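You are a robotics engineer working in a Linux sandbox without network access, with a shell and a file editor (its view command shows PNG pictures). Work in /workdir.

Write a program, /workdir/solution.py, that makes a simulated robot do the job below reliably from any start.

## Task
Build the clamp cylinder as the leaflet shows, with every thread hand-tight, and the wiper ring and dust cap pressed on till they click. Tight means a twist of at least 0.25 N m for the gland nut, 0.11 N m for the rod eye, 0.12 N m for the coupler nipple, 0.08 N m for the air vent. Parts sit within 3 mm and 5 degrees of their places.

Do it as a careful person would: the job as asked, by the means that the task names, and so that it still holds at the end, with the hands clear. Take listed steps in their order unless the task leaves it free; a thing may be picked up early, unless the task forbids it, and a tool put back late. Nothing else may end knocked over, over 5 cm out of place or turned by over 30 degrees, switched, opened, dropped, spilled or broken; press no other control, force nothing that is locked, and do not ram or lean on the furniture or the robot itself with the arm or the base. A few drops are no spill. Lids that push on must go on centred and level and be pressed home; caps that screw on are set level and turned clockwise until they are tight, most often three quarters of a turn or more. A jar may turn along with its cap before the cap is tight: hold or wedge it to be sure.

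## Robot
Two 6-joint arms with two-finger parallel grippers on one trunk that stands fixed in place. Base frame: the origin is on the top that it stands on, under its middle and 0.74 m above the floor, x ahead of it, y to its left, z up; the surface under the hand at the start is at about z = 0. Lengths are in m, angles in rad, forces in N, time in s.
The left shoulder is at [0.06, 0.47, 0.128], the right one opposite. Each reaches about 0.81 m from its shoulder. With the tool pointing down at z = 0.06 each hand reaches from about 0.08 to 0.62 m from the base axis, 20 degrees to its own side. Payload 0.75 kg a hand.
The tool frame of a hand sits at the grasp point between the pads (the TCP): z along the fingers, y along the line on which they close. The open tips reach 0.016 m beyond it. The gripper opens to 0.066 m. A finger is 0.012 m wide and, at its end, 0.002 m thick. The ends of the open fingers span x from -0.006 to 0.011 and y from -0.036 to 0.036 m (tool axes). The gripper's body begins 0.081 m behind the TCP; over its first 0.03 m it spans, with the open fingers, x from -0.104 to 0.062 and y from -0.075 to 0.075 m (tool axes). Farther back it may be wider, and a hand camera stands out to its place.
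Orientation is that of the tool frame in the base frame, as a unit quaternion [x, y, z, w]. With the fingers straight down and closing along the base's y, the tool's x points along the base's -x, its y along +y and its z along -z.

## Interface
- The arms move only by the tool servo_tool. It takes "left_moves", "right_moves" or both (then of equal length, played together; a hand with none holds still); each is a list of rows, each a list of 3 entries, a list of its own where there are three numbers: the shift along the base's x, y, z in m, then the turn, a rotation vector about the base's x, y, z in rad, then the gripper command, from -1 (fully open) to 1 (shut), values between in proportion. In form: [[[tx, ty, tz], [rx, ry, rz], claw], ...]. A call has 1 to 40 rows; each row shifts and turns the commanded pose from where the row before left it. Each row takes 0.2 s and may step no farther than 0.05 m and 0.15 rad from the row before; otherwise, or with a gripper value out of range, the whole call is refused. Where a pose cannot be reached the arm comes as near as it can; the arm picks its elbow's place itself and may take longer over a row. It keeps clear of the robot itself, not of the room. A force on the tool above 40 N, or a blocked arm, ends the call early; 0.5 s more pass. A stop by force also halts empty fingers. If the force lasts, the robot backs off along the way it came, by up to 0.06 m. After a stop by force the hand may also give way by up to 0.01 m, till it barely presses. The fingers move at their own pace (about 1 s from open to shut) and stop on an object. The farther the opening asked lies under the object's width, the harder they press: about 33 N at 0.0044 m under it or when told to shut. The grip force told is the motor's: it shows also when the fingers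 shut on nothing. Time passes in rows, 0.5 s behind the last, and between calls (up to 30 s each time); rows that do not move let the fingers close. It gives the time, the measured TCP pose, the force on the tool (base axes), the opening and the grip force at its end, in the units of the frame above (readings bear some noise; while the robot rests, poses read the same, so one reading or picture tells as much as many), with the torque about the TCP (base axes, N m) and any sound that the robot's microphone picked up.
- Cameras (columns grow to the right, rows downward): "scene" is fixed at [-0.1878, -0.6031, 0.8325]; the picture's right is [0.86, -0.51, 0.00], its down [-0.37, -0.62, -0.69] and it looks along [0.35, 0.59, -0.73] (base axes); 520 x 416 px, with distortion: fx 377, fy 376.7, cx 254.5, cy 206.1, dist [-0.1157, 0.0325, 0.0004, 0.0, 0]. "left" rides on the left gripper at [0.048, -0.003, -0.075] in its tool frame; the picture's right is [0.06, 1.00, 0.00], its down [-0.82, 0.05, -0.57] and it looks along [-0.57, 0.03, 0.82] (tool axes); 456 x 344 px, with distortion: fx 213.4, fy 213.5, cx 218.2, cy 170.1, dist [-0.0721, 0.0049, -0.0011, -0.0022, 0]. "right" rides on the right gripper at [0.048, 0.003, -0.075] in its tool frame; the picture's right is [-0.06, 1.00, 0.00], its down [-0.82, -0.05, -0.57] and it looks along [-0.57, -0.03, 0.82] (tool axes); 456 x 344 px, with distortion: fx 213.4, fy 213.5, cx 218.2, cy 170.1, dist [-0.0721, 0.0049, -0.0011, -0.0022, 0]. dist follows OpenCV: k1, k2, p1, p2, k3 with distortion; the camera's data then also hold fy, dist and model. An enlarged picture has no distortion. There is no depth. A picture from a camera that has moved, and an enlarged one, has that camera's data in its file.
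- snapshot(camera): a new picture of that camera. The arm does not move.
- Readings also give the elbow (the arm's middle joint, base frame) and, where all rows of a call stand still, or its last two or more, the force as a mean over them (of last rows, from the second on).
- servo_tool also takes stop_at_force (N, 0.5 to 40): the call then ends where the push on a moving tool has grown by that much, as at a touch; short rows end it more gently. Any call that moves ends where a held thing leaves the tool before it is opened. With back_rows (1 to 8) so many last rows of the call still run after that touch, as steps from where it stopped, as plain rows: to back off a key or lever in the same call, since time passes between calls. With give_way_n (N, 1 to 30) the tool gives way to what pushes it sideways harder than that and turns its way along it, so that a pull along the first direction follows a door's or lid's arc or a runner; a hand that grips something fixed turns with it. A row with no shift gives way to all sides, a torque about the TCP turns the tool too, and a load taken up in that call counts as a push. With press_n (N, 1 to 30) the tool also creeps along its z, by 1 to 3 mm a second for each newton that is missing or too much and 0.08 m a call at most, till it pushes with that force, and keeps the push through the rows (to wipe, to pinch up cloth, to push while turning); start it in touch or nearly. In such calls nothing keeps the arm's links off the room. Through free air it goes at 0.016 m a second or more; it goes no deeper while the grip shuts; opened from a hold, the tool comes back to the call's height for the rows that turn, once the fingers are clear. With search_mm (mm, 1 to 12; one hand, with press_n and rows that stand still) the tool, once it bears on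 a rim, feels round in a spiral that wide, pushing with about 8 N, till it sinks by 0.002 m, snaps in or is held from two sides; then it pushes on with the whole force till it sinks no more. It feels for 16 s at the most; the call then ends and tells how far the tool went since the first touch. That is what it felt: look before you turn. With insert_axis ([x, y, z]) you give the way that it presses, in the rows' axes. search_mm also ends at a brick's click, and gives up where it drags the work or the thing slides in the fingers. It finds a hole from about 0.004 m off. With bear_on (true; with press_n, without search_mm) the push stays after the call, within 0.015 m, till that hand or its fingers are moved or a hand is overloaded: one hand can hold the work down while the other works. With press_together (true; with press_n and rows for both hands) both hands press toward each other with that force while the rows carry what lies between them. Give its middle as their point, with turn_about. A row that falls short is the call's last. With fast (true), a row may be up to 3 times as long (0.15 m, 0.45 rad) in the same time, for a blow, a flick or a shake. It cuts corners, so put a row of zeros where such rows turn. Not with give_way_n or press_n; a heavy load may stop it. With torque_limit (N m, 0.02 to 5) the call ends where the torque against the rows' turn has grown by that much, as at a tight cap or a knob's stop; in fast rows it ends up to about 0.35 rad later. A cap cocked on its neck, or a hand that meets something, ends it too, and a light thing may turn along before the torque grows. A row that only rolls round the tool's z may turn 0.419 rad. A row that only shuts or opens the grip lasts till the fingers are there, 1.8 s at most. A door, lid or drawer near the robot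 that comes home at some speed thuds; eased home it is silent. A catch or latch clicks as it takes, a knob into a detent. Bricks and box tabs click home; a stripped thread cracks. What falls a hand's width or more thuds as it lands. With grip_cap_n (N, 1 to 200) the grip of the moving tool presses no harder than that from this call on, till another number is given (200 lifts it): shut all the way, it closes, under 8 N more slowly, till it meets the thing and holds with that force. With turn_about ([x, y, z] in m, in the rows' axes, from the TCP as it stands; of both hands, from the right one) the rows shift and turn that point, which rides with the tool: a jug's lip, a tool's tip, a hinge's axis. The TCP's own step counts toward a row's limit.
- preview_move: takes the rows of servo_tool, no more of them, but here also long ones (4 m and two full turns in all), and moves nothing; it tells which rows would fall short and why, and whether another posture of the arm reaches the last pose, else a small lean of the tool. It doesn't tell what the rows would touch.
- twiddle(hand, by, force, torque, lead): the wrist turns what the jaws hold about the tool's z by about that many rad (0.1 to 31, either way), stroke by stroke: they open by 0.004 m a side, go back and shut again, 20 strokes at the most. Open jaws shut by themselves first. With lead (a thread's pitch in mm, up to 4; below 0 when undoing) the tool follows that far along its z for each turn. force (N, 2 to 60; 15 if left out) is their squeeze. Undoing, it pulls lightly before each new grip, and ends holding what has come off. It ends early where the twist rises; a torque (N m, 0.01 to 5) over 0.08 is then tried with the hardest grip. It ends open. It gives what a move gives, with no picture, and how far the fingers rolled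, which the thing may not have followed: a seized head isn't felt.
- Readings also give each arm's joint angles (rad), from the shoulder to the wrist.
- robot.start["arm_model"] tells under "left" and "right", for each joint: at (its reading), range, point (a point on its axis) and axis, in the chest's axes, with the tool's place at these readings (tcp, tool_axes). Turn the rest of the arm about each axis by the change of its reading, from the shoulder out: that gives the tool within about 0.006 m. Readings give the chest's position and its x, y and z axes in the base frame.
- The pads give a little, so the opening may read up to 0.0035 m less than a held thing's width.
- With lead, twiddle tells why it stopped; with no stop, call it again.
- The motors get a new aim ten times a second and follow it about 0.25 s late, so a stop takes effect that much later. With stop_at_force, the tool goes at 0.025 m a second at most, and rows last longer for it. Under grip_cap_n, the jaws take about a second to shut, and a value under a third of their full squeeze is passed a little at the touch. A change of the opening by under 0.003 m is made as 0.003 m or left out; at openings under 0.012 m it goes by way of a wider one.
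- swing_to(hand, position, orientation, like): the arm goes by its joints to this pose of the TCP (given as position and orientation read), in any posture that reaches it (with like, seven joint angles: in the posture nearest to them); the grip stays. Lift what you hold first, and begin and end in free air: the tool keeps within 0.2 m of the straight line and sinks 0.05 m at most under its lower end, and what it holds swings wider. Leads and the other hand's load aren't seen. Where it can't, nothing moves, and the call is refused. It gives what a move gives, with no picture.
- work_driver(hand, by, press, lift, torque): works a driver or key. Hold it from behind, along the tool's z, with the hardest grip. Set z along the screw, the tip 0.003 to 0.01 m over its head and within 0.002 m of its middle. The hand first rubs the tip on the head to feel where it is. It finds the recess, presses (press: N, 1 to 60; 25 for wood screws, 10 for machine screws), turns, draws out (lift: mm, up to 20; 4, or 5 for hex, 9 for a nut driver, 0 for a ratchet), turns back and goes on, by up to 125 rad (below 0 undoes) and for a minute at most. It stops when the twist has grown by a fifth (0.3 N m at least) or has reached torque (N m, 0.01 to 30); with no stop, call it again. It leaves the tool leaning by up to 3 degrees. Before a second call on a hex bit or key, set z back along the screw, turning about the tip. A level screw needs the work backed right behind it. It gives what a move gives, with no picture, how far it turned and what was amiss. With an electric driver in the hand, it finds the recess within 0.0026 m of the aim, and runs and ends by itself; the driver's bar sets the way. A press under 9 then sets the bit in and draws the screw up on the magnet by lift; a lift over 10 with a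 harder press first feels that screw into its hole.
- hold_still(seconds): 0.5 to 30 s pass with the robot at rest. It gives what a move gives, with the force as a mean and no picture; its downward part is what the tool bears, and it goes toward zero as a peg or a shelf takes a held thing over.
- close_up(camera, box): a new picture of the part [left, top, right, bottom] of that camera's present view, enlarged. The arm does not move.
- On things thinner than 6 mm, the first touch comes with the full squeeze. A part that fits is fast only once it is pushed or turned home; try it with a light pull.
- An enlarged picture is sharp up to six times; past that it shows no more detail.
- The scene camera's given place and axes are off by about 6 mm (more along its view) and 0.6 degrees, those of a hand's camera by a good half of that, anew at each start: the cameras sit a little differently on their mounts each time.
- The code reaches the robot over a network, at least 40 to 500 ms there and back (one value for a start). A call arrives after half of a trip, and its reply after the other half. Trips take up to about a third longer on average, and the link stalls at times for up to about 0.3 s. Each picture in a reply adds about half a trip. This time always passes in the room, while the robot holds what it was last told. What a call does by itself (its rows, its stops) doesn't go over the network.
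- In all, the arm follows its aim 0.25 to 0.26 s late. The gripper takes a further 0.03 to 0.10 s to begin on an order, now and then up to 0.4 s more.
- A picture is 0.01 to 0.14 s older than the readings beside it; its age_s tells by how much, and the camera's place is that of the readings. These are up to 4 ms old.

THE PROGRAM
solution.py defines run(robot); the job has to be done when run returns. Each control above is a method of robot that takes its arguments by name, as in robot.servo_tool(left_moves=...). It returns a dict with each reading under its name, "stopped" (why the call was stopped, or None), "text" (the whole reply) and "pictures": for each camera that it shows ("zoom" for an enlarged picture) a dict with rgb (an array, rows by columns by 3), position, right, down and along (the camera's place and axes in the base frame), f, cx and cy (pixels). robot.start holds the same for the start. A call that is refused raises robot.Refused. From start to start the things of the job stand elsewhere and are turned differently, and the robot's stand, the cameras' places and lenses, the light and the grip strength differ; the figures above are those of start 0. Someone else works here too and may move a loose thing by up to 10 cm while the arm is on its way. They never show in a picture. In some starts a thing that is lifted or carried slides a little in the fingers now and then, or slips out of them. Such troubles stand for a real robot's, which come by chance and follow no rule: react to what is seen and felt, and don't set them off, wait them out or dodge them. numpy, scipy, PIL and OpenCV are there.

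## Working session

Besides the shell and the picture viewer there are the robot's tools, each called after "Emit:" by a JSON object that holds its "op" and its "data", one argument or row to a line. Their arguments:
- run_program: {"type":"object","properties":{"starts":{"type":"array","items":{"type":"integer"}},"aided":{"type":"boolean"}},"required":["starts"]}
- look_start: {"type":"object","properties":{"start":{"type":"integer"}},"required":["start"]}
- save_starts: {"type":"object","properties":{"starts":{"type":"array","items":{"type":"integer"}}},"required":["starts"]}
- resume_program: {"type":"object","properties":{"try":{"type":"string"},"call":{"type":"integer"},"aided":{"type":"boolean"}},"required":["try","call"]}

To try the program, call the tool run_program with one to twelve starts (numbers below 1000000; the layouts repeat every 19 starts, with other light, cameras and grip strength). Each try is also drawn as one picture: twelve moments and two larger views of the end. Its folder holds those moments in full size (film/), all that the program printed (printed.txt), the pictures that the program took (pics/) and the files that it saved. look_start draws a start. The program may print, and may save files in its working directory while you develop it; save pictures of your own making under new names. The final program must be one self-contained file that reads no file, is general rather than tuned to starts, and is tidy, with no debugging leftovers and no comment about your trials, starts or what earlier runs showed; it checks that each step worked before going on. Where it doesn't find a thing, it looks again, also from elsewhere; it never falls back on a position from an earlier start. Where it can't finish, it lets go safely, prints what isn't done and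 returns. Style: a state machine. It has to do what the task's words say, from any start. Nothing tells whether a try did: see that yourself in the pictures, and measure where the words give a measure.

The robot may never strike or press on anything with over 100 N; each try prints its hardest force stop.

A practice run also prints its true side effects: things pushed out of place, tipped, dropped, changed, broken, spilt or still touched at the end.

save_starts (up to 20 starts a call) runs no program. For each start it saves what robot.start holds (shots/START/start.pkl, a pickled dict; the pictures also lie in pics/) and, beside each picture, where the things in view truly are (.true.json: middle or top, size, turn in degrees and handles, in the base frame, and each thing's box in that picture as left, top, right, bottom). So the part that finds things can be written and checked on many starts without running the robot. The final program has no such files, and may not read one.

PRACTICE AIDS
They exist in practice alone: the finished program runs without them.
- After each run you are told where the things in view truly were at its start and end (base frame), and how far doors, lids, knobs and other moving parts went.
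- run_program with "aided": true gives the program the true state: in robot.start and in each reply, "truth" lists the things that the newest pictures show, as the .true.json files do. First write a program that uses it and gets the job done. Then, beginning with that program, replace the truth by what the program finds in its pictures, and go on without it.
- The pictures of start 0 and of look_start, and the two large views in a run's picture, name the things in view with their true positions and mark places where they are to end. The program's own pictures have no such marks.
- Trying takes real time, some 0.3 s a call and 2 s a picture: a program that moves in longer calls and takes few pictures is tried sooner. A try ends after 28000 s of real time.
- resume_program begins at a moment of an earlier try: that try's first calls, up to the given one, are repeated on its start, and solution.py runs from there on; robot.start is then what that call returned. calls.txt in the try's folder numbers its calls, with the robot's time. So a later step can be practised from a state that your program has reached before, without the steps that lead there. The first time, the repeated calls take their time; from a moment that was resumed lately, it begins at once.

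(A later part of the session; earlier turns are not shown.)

```bash
cd /workdir; wc -l src/*.py; cat src/65_world.py
```

```text
   104 src/10_maths.py
   155 src/20_solids.py
    82 src/30_shapes.py
   308 src/40_arm.py
   192 src/50_view.py
    63 src/55_calib.py
   208 src/60_things.py
   357 src/65_world.py
   248 src/70_plan.py
   412 src/80_job.py
  2129 total
# ---------------------------------------------------------------- the table and all on it

# How high, and how near to its shoulder, the hand may go on its way across the table.
LEVELS = [(height, 1) for height in (0, 0.07, 0.1, 0.13, 0.16, 0.19, 0.23, 0.3)] + [(0.3, 0.36), (1, 1)]


class World:
    """Knows where things are, looks for them, and moves the arms among them."""

    def __init__(self, robot):
        self.link = Link(robot)
        self.arms = [Arm(self.link, side) for side in ("left", "right")]
        self.base, self.parts = Thing("cylinder body", "grey"), parts_in_order()
        self.things = [self.base, Thing("fitting holder", "wood")] + self.parts
        self.fixed = [(TRUNK, np.eye(4))] + [
            (ARM_FOOT, frame(arm.shoulder * [1, 1, 0])) for arm in self.arms]
        self.leaflet = []       # its body, once it is found
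        self.sightings, self.working = [], None

    def bodies(self, without=()):
        """All that is known to stand about, the arms and what they hold left out."""
        return self.fixed + self.leaflet + [thing.body for thing in self.things if thing.pose is not None
                                            and thing not in without and thing.parent not in self.arms]

    def near(self, view, thing, place):
        """The bodies that may hide a thing at some place from a view."""
        load = self.load(view.arm)
        found = [load.body] if load not in (None, thing) else []
        sight = np.linspace(place, view.pose[:3, 3], 15)
        for body in self.bodies([thing]):
            if clearance(sight, [body], 1.0) < thing.size.max() / 2 + 15 * MM:
                found.append(body)
        return found

    def lost(self):
        return [thing for thing in self.things if thing.spot is thing.parent is None]

    # looking

    def snapshot(self, arm):
        return View(self.link.call("snapshot", camera=arm.side)["pictures"][arm.side], arm)

    def close_up(self, arm, points, margin):
        """An enlarged view of some points and a margin around them."""
        lens = arm.lens
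        seen = carry(inverse(arm.tool @ arm.mount), points)
        slopes = seen[:, :2] / np.maximum(seen[:, 2:], 0.02)
        slopes = slopes * (1 + lens["dist"][0] * np.minimum((slopes ** 2).sum(1, keepdims=True), 2))
        pixels = slopes * lens["f"] + [lens["cx"], lens["cy"]]
        size = np.array(np.shape(lens["rgb"])[1::-1])
        span = np.ptp(pixels, axis=0) + 2 * margin * lens["f"] / max(seen[:, 2].mean(), 0.02)
        half = size / 2 * np.clip((span / size).max(), 1 / 6, 0.95)
        middle = np.clip((pixels.min(0) + pixels.max(0)) / 2, half, size - half)
        corners = [int(round(value)) for value in np.r_[middle - half, middle + half]]
        return View(self.link.call("close_up", camera=arm.side, box=corners)["pictures"]["zoom"], arm)

    def spread(self, arm):
        """How far a resting thing may seem to be from level and from the table."""
        count = len({tuple(s.q) for s in self.sightings if s.arm is arm})
        height, tilt = (1 * MM, 0.01) if count > 4 else (8 * MM, 0.05)
        return [5 * MM, 5 * MM, height, tilt, tilt, 0.15]

    def note(self, thing, fit):
        """Takes in a fit of a thing on the table."""
        pose = thing.levelled(fit.pose)
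        doubt = 4 * MM + 5 * self.spread(fit.view.arm)[2]
        if thing.spot is None or thing.leans(pose) or thing.leans(thing.pose) \
                or norm((pose - thing.pose)[:3, 3]) > doubt or norm(difference(pose, thing.pose)[3:]) > 0.3:
            thing.put_at(pose)
            thing.trust = 0.0
        thing.trust = max(thing.trust, fit.quality)
        if fit.score > 0.3 and not thing.leans(pose):
            self.sightings.append(Sighting(fit, thing.spot))

    def inspect(self, arm):
        """Takes a picture, follows the known things in it and looks for the lost ones."""
        view = self.snapshot(arm)
        table = cv2.morphologyEx((view.tint("table") > 0.7).astype(np.uint8), cv2.MORPH_OPEN,
                                 np.ones((7, 7), np.uint8))
        if not table.any():
            return view
        todo = cv2.fillConvexPoly(0 * table, cv2.convexHull(cv2.findNonZero(table)), 1) > 0
        held = [thing.body for thing in self.things if thing.parent is arm]
        robot = view.fingers() + held + self.fixed + arm.bodies(view.q)[3:]
        todo &= ~grown(view.cover(robot), 5) & ~grown(view.cover(self.leaflet), 2)
        noted = []
        for tint in TINTS:
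            queue = blobs(todo & (view.tint(tint) > 0.5))
            while queue:
                pixels = queue.pop(0)
                mask = np.zeros_like(todo)
                mask[pixels[:, 1], pixels[:, 0]] = True
                if table[grown(mask, 7) & ~grown(mask, 3)].mean() < 0.3 \
                        or np.percentile(view.tint(tint)[mask], 80) < 0.9:
                    continue
                thing, fit = self.identify(view, tint, pixels, noted)
                if thing:
                    noted.append(thing)
                    self.note(thing, fit)
                    todo &= ~grown(view.cover([(thing.shape, fit.pose)]), 2)
                    queue += blobs(mask & todo)
        calibrate(self.arms, self.sightings, 5)
        return view

    def identify(self, view, tint, pixels, noted):
        """Which thing a patch of some tint shows, and its fit."""
        centre, reach = pixels.mean(0), np.ptp(pixels, axis=0).max() / 3 + 3
        spread, likely = self.spread(view.arm), []
        place = view.on_level(centre, 0.02)
        if unit(view.pose[:3, 3] - place)[2] < 0.6:
            return None, None
        for thing in self.things:
            if thing.tint == tint and thing not in noted and thing.parent is None:
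                area = view.cover([(thing.shape, next(thing.ways_to_rest(view, centre)))]).sum()
                if (0.15 if thing.clarity[0] < 0.7 else 0.3) < len(pixels) / max(area, 1) < 3:
                    likely.append(thing)
        for thing in likely:
            if thing.trust > SURE:
                shift = view.on_level(centre, thing.middle[2]) - thing.middle
                if norm(shift) < 5 * spread[2] + thing.size.max() / 2:
                    fit = match(view, thing, [frame(shift) @ thing.pose, thing.pose], reach, spread,
                                self.near(view, thing, thing.middle))
                    if fit and fit.quality > 0.62:
                        return thing, fit
        if all(thing.trust > SURE for thing in likely):
            return None, None
        wide = any(thing.may_lean and thing.trust <= SURE for thing in likely)
        close = self.close_up(view.arm, view.on_level(pixels, 0.02), (100 if wide else 15) * MM)
        best, least = (None, None), 0.7
        for thing in likely:
            fit = match(close, thing, thing.ways_to_rest(view, centre), reach * close.f / view.f, spread,
                        self.near(close, thing, place))
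            if fit:
                unhidden = len(close.outline(thing.shape, fit.pose)[0])
                fit.quality *= min(1, fit.count / max(100, 0.8 * unhidden)) ** 0.5
                if fit.quality > least:
                    least = fit.quality
                    best = (thing, fit) if fit.quality > min(thing.trust, SURE) else (None, None)
        return best

    def measure(self, arm, thing):
        """Takes a close look at a thing on the table; tells whether it is still there."""
        view = self.close_up(arm, carry(thing.pose, thing.points), 8 * MM)
        guesses = [thing.pose @ twist for twist in thing.twists]
        fit = match(view, thing, guesses, 6 * MM / view.pixel_size(thing.middle), self.spread(arm),
                    self.near(view, thing, thing.middle), [thing.pose])
        if fit is None or fit.quality < 0.55:
            return False
        self.note(thing, fit)
        calibrate(self.arms, self.sightings)
        return True

    def measure_held(self, arm, part):
        """Finds how a part sits in the fingers, where it may have slid; tells whether it shows clearly."""
        view = self.close_up(arm, carry(part.pose, part.points), 10 * MM)
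        depths = np.arange(-4, max(12, part.size[2] / MM / 3), 4)
        slides = sorted(grid((0, 4, -4), depths, (0, 0.3, -0.3, 0.6, -0.6)),
                        key=lambda slide: norm(slide * [1, 1 / len(depths), 25]))
        guesses = [view.tool @ frame([x * MM, 0, TIP + z * MM], rot(Y * turn)) @ frame(-Z * TIP)
                   @ part.local @ twist for x, z, turn in slides for twist in part.twists]
        fit = best_fit(view, part.shape, guesses, [2 * MM, MM, 2 * MM, 0.03, 0.1, 0.1],
                       self.near(view, part, part.middle), view.tool[:3, :3], 0.6 + 0.015 * len(depths))
        if fit.score > 0.25:
            part.local = inverse(view.tool) @ fit.pose
        return fit.score > 0.38

    def measure_mounted(self, arm, part):
        """Finds a part near its seat, else on its way or cocked on a rim; tells whether it shows."""
        height, yaw = part.local[2, 3], heading(part.local[:3, 0])
        turns = sorted(np.arange(-PI, PI, PI / 24), key=abs)[:48 // part.flats if part.flats else 1]
        middle, cocks = max(height, part.entry) + 5 * MM, [rot(Z * k * PI / 3) @ X * 0.3 for k in range(6)]
        for heights, tilts, least, slack in (
                (np.r_[height, np.arange(part.seat, middle, 4 * MM)], [0 * X], 0.55 * part.clarity.min(), 1),
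                (np.arange(middle, part.rims[0], 4 * MM), [0 * X], 0.45, 1),
                (np.r_[part.rims, part.rims - 5 * MM], cocks, 0.5, 5)):
            guesses = [self.base.pose @ frame(part.port + Z * height, rot(tilt) @ rot(Z * (yaw + turn)))
                       for turn in turns for height in heights for tilt in tilts]
            if not guesses:
                continue
            view = self.close_up(arm, np.vstack([carry(pose, part.points) for pose in guesses]), 8 * MM)
            spread = [slack * MM, slack * MM, 3 * MM, 0.02 * slack, 0.02 * slack, 0.2]
            fit = best_fit(view, part.shape, guesses, spread, self.near(view, part, part.middle))
            if fit.score > least:
                part.local = inverse(self.base.pose) @ fit.pose
                return True
        return False

    def locate_leaflet(self, views):
        """Finds the leaflet as the patch of its size where no view shows the table."""
        xs, ys = np.arange(-0.1, 0.9, 4 * MM), np.arange(-0.75, 0.75, 4 * MM)
        cells = grid(xs, ys, [0.0])
        bare, shown = np.zeros(len(cells)), np.zeros(len(cells), bool)
        for view in views:
            pixels = view.project(cells)
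            inside = view.contains(pixels) & (unit(view.pose[:3, 3] - cells)[:, 2] > 0.4)
            u, v = pixels[inside].round().astype(int).T
            bare[inside] += view.tint("table")[v, u] > 0.7
            shown[inside] |= ~grown(view.cover(view.fingers()), 5)[v, u]
        bare = np.minimum(bare / 2, 1).reshape(len(xs), -1).astype(np.float32)
        offsets, best = square(0.26, 65), (-np.inf, None)
        for yaw in np.radians(np.arange(-130, -49, 2)):
            x, y = (offsets @ rot(Z * yaw)[:2, :2]).T
            foot = (abs(x) < 0.21) & (abs(y) < 0.096)
            rim = (abs(x) < 0.24) & (abs(y + 0.05) < 0.076) & ~foot
            kernel = (rim / rim.sum() - 4 * foot / foot.sum()).reshape(131, 131)
            merit = cv2.filter2D(bare, -1, kernel.astype(np.float32), borderType=cv2.BORDER_CONSTANT)
            if merit.max() > best[0]:
                best = merit.max(), frame(cells[merit.argmax()], rot(Z * yaw))
        self.leaflet = [(SHAPES["leaflet"], best[1])]

    def survey(self):
        """Looks over the whole table with both hands, which also calibrates them."""
        for arm in self.arms:
            arm.follow(arm.paced([arm.q, arm.aloft(arm.q[0], 0.28), arm.aloft(0, 0.25)], FAST))
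        cells, views = self.table_cells(), []
        for arm in self.arms:
            wanted = np.where(cells[:, 1] * np.sign(arm.shoulder[1]) > -0.1, 1, 0.15)
            tour = list(itertools.islice(self.outlooks(arm, cells, wanted), 9))
            while tour:
                self.go(arm, tour.pop(np.argmin([abs(q - arm.q).max() for q in tour])))
                views.append(self.inspect(arm))
        calibrate(self.arms, self.sightings, 5)
        self.locate_leaflet(views)

    def find(self, thing):
        """Looks for a lost or doubtful thing, first around where it was last seen, then everywhere."""
        cells = self.table_cells()
        last = thing.middle if thing.spot else np.zeros(3) if thing.last_seen is None else thing.last_seen
        nearby = np.exp(-(norm((cells - last)[:, :2], axis=1) / 0.15) ** 2)
        for wanted, count in ((nearby, 3), (np.ones(len(cells)), 9)):
            for arm in sorted(self.arms, key=lambda arm: norm(arm.shoulder - last)):
                for q in itertools.islice(self.outlooks(arm, cells, wanted), count):
                    self.go(arm, q)
                    self.inspect(arm)
                    if thing.trust > SURE:
                        return True
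        return thing.pose is not None

    def table_cells(self):
        cells = grid(np.arange(-0.06, 0.54, 0.03), np.arange(-0.57, 0.58, 0.03), [0.005])
        return cells[~hidden(cells, Z, [(shape, pose) for shape, pose in self.fixed[1:]])]

    def outlooks(self, arm, cells, wanted):
        """High postures, each chosen to show much of what the earlier ones did not."""
        view = View(arm.lens, arm)
        free, options, chosen = ~grown(view.cover(view.fingers()), 15), [], []
        screens, inward = self.bodies(), -np.sign(arm.shoulder[1])
        for waist, radius, yaw, tilt in grid(np.radians(np.arange(-15, 80, 15)), (0.2, 0.28, 0.36, 0.44),
                                             np.radians(np.arange(-150, 151, 30)), (-0.35, 0, 0.3)):
            view.q = arm.aloft(waist * inward, radius, yaw, tilt)
            if view.q is None or arm.room(view.q, PALM_SKIN, [WALLS]) < 0.02 \
                    or clearance(carry(view.tool, PALM_SKIN), self.fixed, 0.06) < 0.05:
                continue
            pixels, eye = view.project(cells), view.pose[:3, 3]
            shown = view.contains(pixels, 25) & (unit(eye - cells)[:, 2] > 0.75)
            shown[shown] = free[tuple(pixels[shown, ::-1].astype(int).T)]
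            options.append((view.q, eye, shown))
        while options:
            q = chosen[-1] if chosen else arm.q
            merits = [(wanted[shown] ** 2).sum() / (1 + 0.1 * abs(option - q).max())
                      * (1 + 0.4 * min([1.5] + [abs(option - old)[3:].max() for old in chosen]))
                      for option, _, shown in options]
            q, eye, shown = options.pop(np.argmax(merits))
            shown[shown] = ~hidden(cells[shown], eye, screens)
            wanted = np.where(shown, 0.4 * wanted, wanted)
            chosen.append(q)
            yield q

    # moving

    def load(self, arm):
        return next((thing for thing in self.things if thing.parent is arm), None)

    def obstacles(self, arm, without=()):
        others = [body for other in self.arms if other is not arm for body in other.bodies(other.q)]
        return self.bodies(without) + others + [WALLS]

    def room(self, arm, q, obstacles):
        """How much room the arm and its load have at a posture, up to 3 cm."""
        points, load = hand_skin(arm.gap), self.load(arm)
        if load:
            points = np.vstack([points, carry(load.local, load.points)])
        floor = max([0] + [thing.size.max() for thing in self.lost()])
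        if not self.leaflet or self.base.pose is None:
            floor = 0.265
        return min(arm.room(q, points, obstacles), carry(arm.tool_at(q), points)[:, 2].min() - floor)

    def detours(self, arm, start, goal):
        """The corners of ways between two postures that swerve, and may turn the hand halfway."""
        middle = arm.tool_at((start + goal) / 2)
        for distance, bearing in grid((0.07, 0.14), np.arange(6) * PI / 3):
            via = arm.solve(frame(rot(Z * bearing) @ X * distance) @ middle)
            if via is not None:
                yield [start, np.r_[via[:5], (start[5] + goal[5]) / 2], goal]
                if abs(goal[5] - start[5]) > 1:
                    yield [start, np.r_[via[:5], start[5]], np.r_[via[:5], goal[5]], goal]

    def route(self, arm, goal):
        """Joint vectors that lead to a goal with room to spare, by a short way; with a load, by a low one."""
        obstacles, load, options = self.obstacles(arm), self.load(arm), {}
        room = remembering(lambda q: self.room(arm, q, obstacles))
        place = remembering(lambda q: arm.tool_at(q)[:3, 3])

        def up_to(way, height, radius):
            there = [place(q)[2] > height and norm((place(q) - arm.shoulder)[:2]) < radius for q in way]
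            return way[:1 + np.argmax(there + [True])]

        def length(path):
            risks = [10 * place(q)[2] if load else 1 for q in path]
            steps = abs(np.diff(path, axis=0) * [2, 2, 2, 1, 1, 0.3]).max(1)
            return steps @ np.convolve(risks, [0.5, 0.5], "valid")

        ways = [arm.rising(q, 0.32, 0.26, room) for q in (arm.q, goal)]
        ends, best = min(room(way[0]) for way in ways), (np.inf, None)
        for height, radius in LEVELS:
            up, down = (up_to(way, height, radius) for way in ways)
            if (len(up), len(down), 0) not in options:
                detours = self.detours(arm, up[-1], down[-1]) if load and height < 0.2 else []
                for count, corners in enumerate([[up[-1], down[-1]], *detours]):
                    options[len(up), len(down), count] = length(up + corners + down[::-1]), up, corners, down
        for cost, up, corners, down in sorted(options.values(), key=lambda option: option[0]):
            if cost >= best[0]:
                break
            across = [q for a, b in zip(corners, corners[1:])
                      for q in np.linspace(a, b, 3 + int(abs(b - a) @ [25, 25, 25, 10, 10, 6]))[1:]]
            least = min(2 * MM, ends - 1.5 * MM)
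            needed = max(least, 0.03 - (best[0] - cost) / 150)
            if all(room(q) > least for q in up + down) \
                    and all(room(q) > needed for q in corners[1:] + across[::4] + across):
                cost += 150 * (0.03 - min(map(room, across)))
                cost += 1000 * max(0, min(8 * MM, ends) - min(map(room, up + across + down)))
                best = min(best, (cost, up + across[:-1] + down[::-1]), key=lambda option: option[0])
        if best[1] is None:
            raise Trouble("no free way for the arm")
        return best[1]

    def go(self, arm, goal):
        """Moves through free air to a posture, once the other arm is out of the way."""
        if self.working not in (None, arm):
            self.park(self.working)
        self.working = arm
        for _ in range(3):
            stop = arm.follow(arm.paced(self.route(arm, goal), FAST))
            if stop:
                raise Trouble(stop)
            if norm(difference(arm.tool, arm.tool_at(goal)) * [1, 1, 1, .2, .2, .2]) < 0.025:
                return
        raise Trouble(f"the {arm.side} arm did not get there")

    def reach(self, arm, pose):
        q = arm.solve(pose, 0.03)
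        if q is None:
            raise Trouble(f"out of the {arm.side} arm's reach")
        self.go(arm, q)

    def park(self, arm):
        self.go(arm, arm.aloft(0, 0.25))
```

```bash
cd /workdir; cat src/80_job.py
```

```text
# ---------------------------------------------------------------- the job

class Job:
    """The state machine.  A state is a method that returns the next state."""

    PATIENCE = 30       # grasps and troubles with one part before giving up
    HOVER = 36 * MM     # from this far above a grasp, the open hand can turn freely

    def __init__(self, robot):
        self.world = World(robot)
        self.planner = Planner(self.world)
        self.todo = list(self.world.parts)
        self.arm, self.part, self.grasp = self.world.arms[0], self.todo[0], None
        self.cell = None        # where on the table the part is to be set down
        self.yaw = 0.0          # the hand's yaw as it sets down or inserts the part
        self.gap = 0.0          # the fingers' opening when they last had the part for sure
        self.mounts = False     # whether the present grasp is meant to mount the part
        self.levels = []        # the part's height each time the hand had it in its place
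        self.fast = False       # whether the part has clicked or become tight
        self.efforts = self.tries = 0
        self.state = self.survey

    def run(self):
        while self.state:
            try:
                self.state = self.state()
            except Trouble as trouble:
                print(f"{self.state.__name__}: {trouble}")
                self.efforts += 8 if "force" in str(trouble) else 1
                if self.efforts < self.PATIENCE + 9:
                    self.state = self.recover
                else:
                    self.state = None if self.state == self.stop else self.stop
        print("Not done: " + ", ".join(map(str, self.todo)) if self.todo else "The cylinder is built.")

    @property
    def height(self):
        """How high the foot of the part is above the table."""
        return self.part.pose[2, 3]

    @property
    def skew(self):
        """How far the rod eye has to turn clockwise to lie along the body; 0 for other parts."""
        angle = heading((inverse(self.world.base.pose) @ self.part.pose)[:3, 0])
        return (angle + 0.05) % PI - 0.05 if self.part.flats == 2 else 0

    @property
    def slipped(self):
        """Whether the fingers have closed further: on nothing, or on what the part goes over."""
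        return self.arm.gap < self.gap - 4 * MM

    # states

    def survey(self):
        self.world.survey()
        for thing in self.world.things:
            if thing.trust <= SURE:
                self.world.find(thing)
        return self.choose

    def choose(self):
        """Finds the next part and plans how to take it."""
        if not self.todo or self.efforts >= self.PATIENCE:
            return self.stop
        self.efforts += 1
        self.part, self.fast, self.levels, self.tries = self.todo[0], False, [], 0
        self.locate(self.world.base)
        self.locate(self.part)
        self.grasp, self.mounts = self.planner.plan(self.part)
        if self.grasp is None:
            self.part.lose()
            raise Trouble(f"no way to take the {self.part}")
        self.arm, self.part = self.grasp.arm, self.grasp.part
        return self.pick

    def pick(self):
        world, arm, part, grasp = self.world, self.arm, self.part, self.grasp
        self.planner.failed.append(grasp.tool)
        arm.aim_gap(grasp.gap)
        world.reach(arm, raised(grasp.tool, grasp.rise))
        self.look_at(part)
        moved = difference(part.pose, grasp.pose)
        if norm(moved[:3]) > 8 * MM or abs(moved[5]) > 0.2:
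            self.planner.failed.pop()
            return self.choose
        self.grasp = Grasp(arm, part, part.pose, grasp.yaw + moved[5], grasp.lean, grasp.turn, grasp.off)
        self.grip(self.grasp)
        self.moved(arm.lift(40 * MM))
        slide = self.look_at_load()
        self.planner.failed.pop()
        if slide > 10 * MM and stands(grasp.pose):
            return self.put_back
        return self.approach if self.mounts else self.stop_over

    def stop_over(self):
        """Takes the part to a free place for another grasp, and turns it if need be."""
        planner, part = self.planner, self.part
        _, self.cell, self.yaw = planner.stopover(self.grasp, part.local, planner.fitters(part))
        if self.cell is None:
            planner.failed.append(self.grasp.tool)
            return self.put_back
        self.world.reach(self.arm, raised(self.laying(), 25 * MM))
        return self.set_down

    def put_back(self):
        grasp = self.grasp
        grasp.turn, self.cell, self.yaw = 0.0, carry(grasp.pose, self.part.centre), grasp.yaw
        if norm((self.laying() - self.arm.tool)[:2, 3]) > 10 * MM:
            self.world.reach(self.arm, raised(self.laying(), 25 * MM))
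        return self.set_down

    def set_down(self):
        """Lowers the part until the table bears it, and lets go."""
        planner, arm, part = self.planner, self.arm, self.part
        self.look_at_load()
        goal = self.laying()
        planner.failed.append(goal)
        self.descend(goal, (12 * MM, 5 * MM))
        arm.settle(raised(goal, 4 * MM), aside=3 * MM)
        stalls = 0
        while arm.tool[2, 3] > goal[2, 3] - 0.5 * MM and stalls <= (arm.tool[2, 3] > goal[2, 3] + 1.5 * MM):
            before = arm.tool
            self.moved(arm.line(raised(before, -2 * MM)))
            stalls += arm.tool[2, 3] > before[2, 3] - 0.5 * MM
        part.put_at(part.levelled(part.pose))
        planner.carried += [] if self.grasp.turn else [part]
        arm.set_gap(self.grasp.width + 16 * MM)
        self.moved(arm.lift(Grasp(arm, part, part.pose, self.yaw, self.grasp.lean - self.grasp.turn).rise))
        self.look_at(part)
        planner.failed.pop()
        return self.choose

    def approach(self):
        """Brings the part over its place and measures both."""
        world, arm, part = self.world, self.arm, self.part
        self.locate(world.base)
        ease, self.yaw = self.planner.mounting(arm, part, part.local)
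        if ease == -np.inf:
            return self.stop_over
        world.reach(arm, self.aim(part.rims[0] + 12 * MM))
        if self.look_at_load() > 8 * MM or not self.mounts:
            raise Trouble(f"the {part} has slid in the fingers")
        self.look_at(world.base)
        world.link.clicked = False
        return self.insert

    def insert(self):
        """Lowers the part past the rims on its way."""
        arm, part = self.arm, self.part
        for rim in part.rims:
            if self.height > rim + 2 * MM:
                self.lower(rim + 4 * MM)
                arm.settle(self.aim(rim + 4 * MM), ahead=part.local[2, 3])
            if not self.lower(max(rim - 5 * MM, part.entry)) and self.height > rim - 1.5 * MM:
                arm.press(10, search_mm=4)
                arm.relax()
                if self.height > rim - 1.5 * MM:
                    raise Trouble(f"the {part} catches on its way")
        self.lower(part.entry)
        self.levels = [self.height]
        wobbles = norm(carry(part.local, [0 * Z, Z * part.waist])[:, :2], axis=1).max() > 2.5 * MM
        return self.let_go if part.torque and wobbles else self.fasten

    def fasten(self):
        if self.part.torque:
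            return self.align if self.fast else self.screw
        return self.press if self.part.push or self.part.clicks or len(self.levels) > 1 else self.let_go

    def press(self):
        """Pushes the held part home, as hard as the fingers hold it.  One in the barrel is wriggled."""
        options = {"search_mm": 4} if self.part.sinks else {}
        self.push(20 if self.part.clicks else min(5 + 5 * len(self.levels), 25), **options)
        return self.let_go

    def tamp(self):
        """Pushes a part that is not home yet from above, with the finger tips."""
        arm, part = self.arm, self.part
        grasp = self.planner.seated(arm, part)
        top = raised(grasp.tool, part.size[2] - part.waist + part.depth)
        self.hover(grasp)
        arm.set_gap(part.tips)
        self.descend(top, [5 * MM])
        if not arm.settle(raised(top, 3 * MM), MM):
            raise Trouble(f"the hand cannot get at the {part}")
        self.levels.append(self.height)
        self.push(30)
        if part.clicks:
            self.judge(self.world.link.clicked)
        self.world.base.put_at(self.world.base.pose)
        self.moved(arm.lift(20 * MM))
        arm.set_gap(part.width + 8 * MM)
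        return self.check

    def screw(self):
        """One stroke of the hand: brisk while the seat is far, slow near it, and at last by feel.

        It presses where the thread has yet to catch, and where the rod would turn along.
        """
        arm, part = self.arm, self.part
        start, stop = arm.q[5], None
        end = start + self.planner.free_roll(arm, arm.q, 1) - 0.15
        near = start + (self.height - part.seat - 1.2 * MM) / part.pitch * 2 * PI
        pressed = part.push or self.height > self.levels[0] - part.pitch
        while arm.q[5] < end - 0.1 and not stop:
            brisk = arm.q[5] < near - 0.3
            angle = (min(near, end) if brisk else end) - arm.q[5]
            options = {"press_n": max(3, part.push * (0.5 if brisk else 0.8))} if pressed else {}
            sink = 0 if pressed else angle / 2 / PI * part.pitch
            options["torque_limit"] = 0.08 + part.torque / 2
            stop = arm.roll(angle, 0.14 if brisk else 0.06, sink, **options)
        self.efforts += (arm.q[5] - start) / 2 / PI * part.pitch / (1.5 * MM)
        if stop and "torque" not in stop:
            raise Trouble(stop)
        if stop or part.push and arm.q[5] > near:
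            self.judge(self.tighten())
        if pressed:
            arm.relax()
        return self.align if self.fast else self.let_go

    def align(self):
        """Turns the eye, and the rod with it, on until it lies along the body; it lags the hand a little."""
        if self.skew > 0.02:
            angle = min(self.skew + 0.02, self.planner.free_roll(self.arm, self.arm.q, 1))
            self.moved(self.arm.roll(angle, 0.1))
        return self.let_go

    def let_go(self):
        arm, part, base = self.arm, self.part, self.world.base
        part.put_on(base, frame(part.port + Z * self.height, (inverse(base.pose) @ part.pose)[:3, :3]))
        base.put_at(base.pose)      # a new spot, since it may have slid
        arm.set_gap(part.width + (16 if part.flats else 8) * MM)
        self.moved(arm.lift(self.HOVER))
        return self.check

    def check(self):
        """Looks whether the part is home.  If it may not be, the hand first turns back for a new grip."""
        world, arm, part = self.world, self.arm, self.part
        self.locate(world.base)
        self.hover(self.planner.seated(arm, part, part.torque and (not self.fast or self.skew > 0.05)))
        base_shows = world.measure(arm, world.base)
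        if not world.measure_mounted(arm, part):
            missing = part if base_shows else world.base
            if missing is not part or not (part.sinks and self.levels):
                missing.lose()
                raise Trouble(f"the {missing} is not in its place")
            part.local = frame(Z * part.seat)
        self.fast |= part.clicks and world.link.clicked
        if self.height > part.seat + part.play:
            self.fast = False
        elif self.skew < 0.05 and (self.fast or not (part.torque or part.clicks)):
            self.todo.pop(0)
            self.efforts, self.planner = 0, Planner(world)
            return self.choose
        self.efforts += 0.2 if part.torque else 2
        if self.efforts >= self.PATIENCE:
            return self.stop
        engaged = self.height < part.entry + (30 if part.push else 2) * MM
        return self.tamp if part.tips and engaged else self.regrip

    def regrip(self):
        """Takes the part anew where it sits, or where it has caught on its way."""
        grasp = self.planner.seated(self.arm, self.part)
        self.hover(grasp)
        self.grip(grasp)
        self.levels.append(self.height)
        if self.height < self.part.entry + 10 * MM:
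            return self.fasten
        self.yaw = grasp.yaw
        self.look_at_load()
        return self.insert

    def recover(self):
        """Frees the hand after a trouble and sees what has become of the part."""
        world, arm = self.world, self.arm
        part = world.load(arm)
        if part and self.levels:
            return self.let_go
        if part and world.base.pose is not None:
            x, y, z = carry(inverse(world.base.pose), part.pose[:3, 3]) - part.port
            if np.hypot(x, y) < 6 * MM and z < (part.rims[0] if self.slipped else part.entry) + 2 * MM:
                self.levels = [self.height]
                return self.let_go
            if np.hypot(x, y) < 25 * MM and arm.gap < 5 * MM:       # it may have fallen into its place
                return self.let_go
            if np.hypot(x, y) < 15 * MM:
                self.moved(arm.lift(max(part.rims[0] - z, 0) + 5 * MM))
        if part and arm.gap > 5 * MM:
            self.moved(arm.lift(15 * MM))
            return self.approach if self.mounts and self.efforts % 4 and self.efforts < self.PATIENCE \
                else self.stop_over
        if part:
            part.lose()
        arm.set_gap(arm.gap + 16 * MM * (arm.claw > 0))
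        self.moved(arm.lift(30 * MM))
        return self.check if self.part in self.todo and self.part.parent is world.base else self.choose

    def stop(self):
        """Puts down what the hand still holds, and takes the hand clear."""
        arm, part = self.arm, self.world.load(self.arm)
        if part:
            arm.line(raised(arm.tool, -carry(part.pose, part.points)[:, 2].min()), stop_at_force=12)
            part.put_at(part.pose)
            arm.set_gap(OPEN)
            arm.lift(50 * MM)
        self.world.park(arm)

    # what the states share

    def moved(self, stop):
        if stop:
            raise Trouble(stop)

    def locate(self, thing):
        if thing.pose is None and not self.world.find(thing):
            self.efforts += 3
            if thing is self.part:      # it may have fallen into its place
                thing.put_on(self.world.base, frame(thing.port + Z * thing.entry))
            raise Trouble(f"the {thing} is nowhere to be seen")

    def look_at(self, thing):
        if not self.world.measure(self.arm, thing):
            thing.lose()
            raise Trouble(f"the {thing} is not where it was")

    def look_at_load(self):
        """Measures the held part; tells how far its foot has slid."""
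        if self.arm.gap < 5 * MM:
            raise Trouble(f"the {self.part} is not in the fingers")
        self.gap, before = self.arm.gap, self.part.local
        self.mounts &= self.world.measure_held(self.arm, self.part)
        return norm((self.part.local - before)[:3, 3])

    def hover(self, grasp):
        """Brings the hand over a grasp, by a mere turn where that will do."""
        arm, goal = self.arm, raised(grasp.tool, self.HOVER)
        angle = arm.solve(grasp.tool)[5] - arm.q[5]
        free = self.planner.free_roll(arm, arm.q, np.sign(angle))
        if norm((arm.tool - goal)[:3, 3]) > 12 * MM or abs(angle) > free + 0.2:
            self.world.reach(arm, goal)
        elif abs(angle) > 0.15:
            self.moved(arm.roll(angle, 0.4))

    def descend(self, goal, heights):
        """Lowers the hand in stages to some heights above a pose."""
        for height in heights:
            for _ in range(2):
                self.moved(self.arm.line(raised(goal, height)))
                if self.arm.tool[2, 3] < goal[2, 3] + height + 8 * MM:
                    break
            else:
                raise Trouble("something is in the hand's way")

    def grip(self, grasp):
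        arm, part = self.arm, self.part
        above = arm.tool[2, 3] - grasp.tool[2, 3]
        self.descend(grasp.tool, [height for height in (14 * MM, 5 * MM) if height < above])
        aside = 1.2 * MM if part.torque and stands(part.pose) or part.parent else 2 * MM
        if not arm.settle(grasp.tool, aside, 1.2 * MM if grasp.tool[2, 3] < 22 * MM else aside):
            raise Trouble(f"the hand cannot get at the {part}")
        arm.set_gap(0, grip_cap_n=part.squeeze)
        if abs(arm.gap - grasp.width + 1.5 * MM) > 5 * MM:
            raise Trouble(f"the fingers did not close on the {part}")
        self.gap, local = arm.gap, inverse(arm.tool) @ part.pose
        part.put_on(arm, frame(-Y * np.mean(part.between_pads(local))) @ local)

    def laying(self):
        return self.planner.laying(self.grasp, self.part.local, self.cell, self.yaw)

    def aim(self, height):
        return self.planner.over_port(self.part, self.part.local, self.yaw, height)

    def lower(self, height):
        """Lowers the held part in short stages; tells whether it got that far."""
        stalls = 0
        while self.height > height + 1.2 * MM and stalls < 2:
            before = self.height
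            way = min(before - height, 14 * MM)
            self.moved(self.arm.line(self.aim(before - way), 4 * MM))
            if self.slipped:
                raise Trouble(f"the {self.part} has slipped from the fingers")
            stalls = stalls + 1 if before - self.height < 0.3 * way else 0
        return stalls < 2

    def judge(self, fast):
        """Takes in how a full effort ended.  After many at its seat, a part is as fast as it gets."""
        self.tries += self.levels[-1] < self.part.seat + (2 if self.part.clicks else 1) * MM
        self.fast = fast or self.tries > 3
        if self.fast and not fast:
            print(f"The {self.part} is at its seat, but it is not sure to be fast.")

    def push(self, most, **options):
        """Pushes harder and harder, up to some force or until it clicks."""
        for force in range(10, most + 1, 5):
            stop = self.arm.press(force, **options)
            if self.part.clicks and self.world.link.clicked or stop and not options:
                break
        self.arm.relax()

    def tighten(self):
        """Turns on in small steps, to well over the twist asked if the fingers hold; tells if it is tight."""
        arm, part, twists = self.arm, self.part, [0.0]
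        for push in np.linspace(1, 1.4, 13) * part.push:
            if arm.roll(0.02, 0.1, **({"press_n": push} if push else {})):
                break
            twists.append(arm.twist)
            if min(twists[-2] + 0.08, twists[-1]) > 1.7 * part.torque + WRIST_FRICTION + 0.04:
                break
        return np.convolve(twists, [0.5, 0.5]).max() > 1.3 * part.torque + WRIST_FRICTION


def run(robot):
    Job(robot).run()
```

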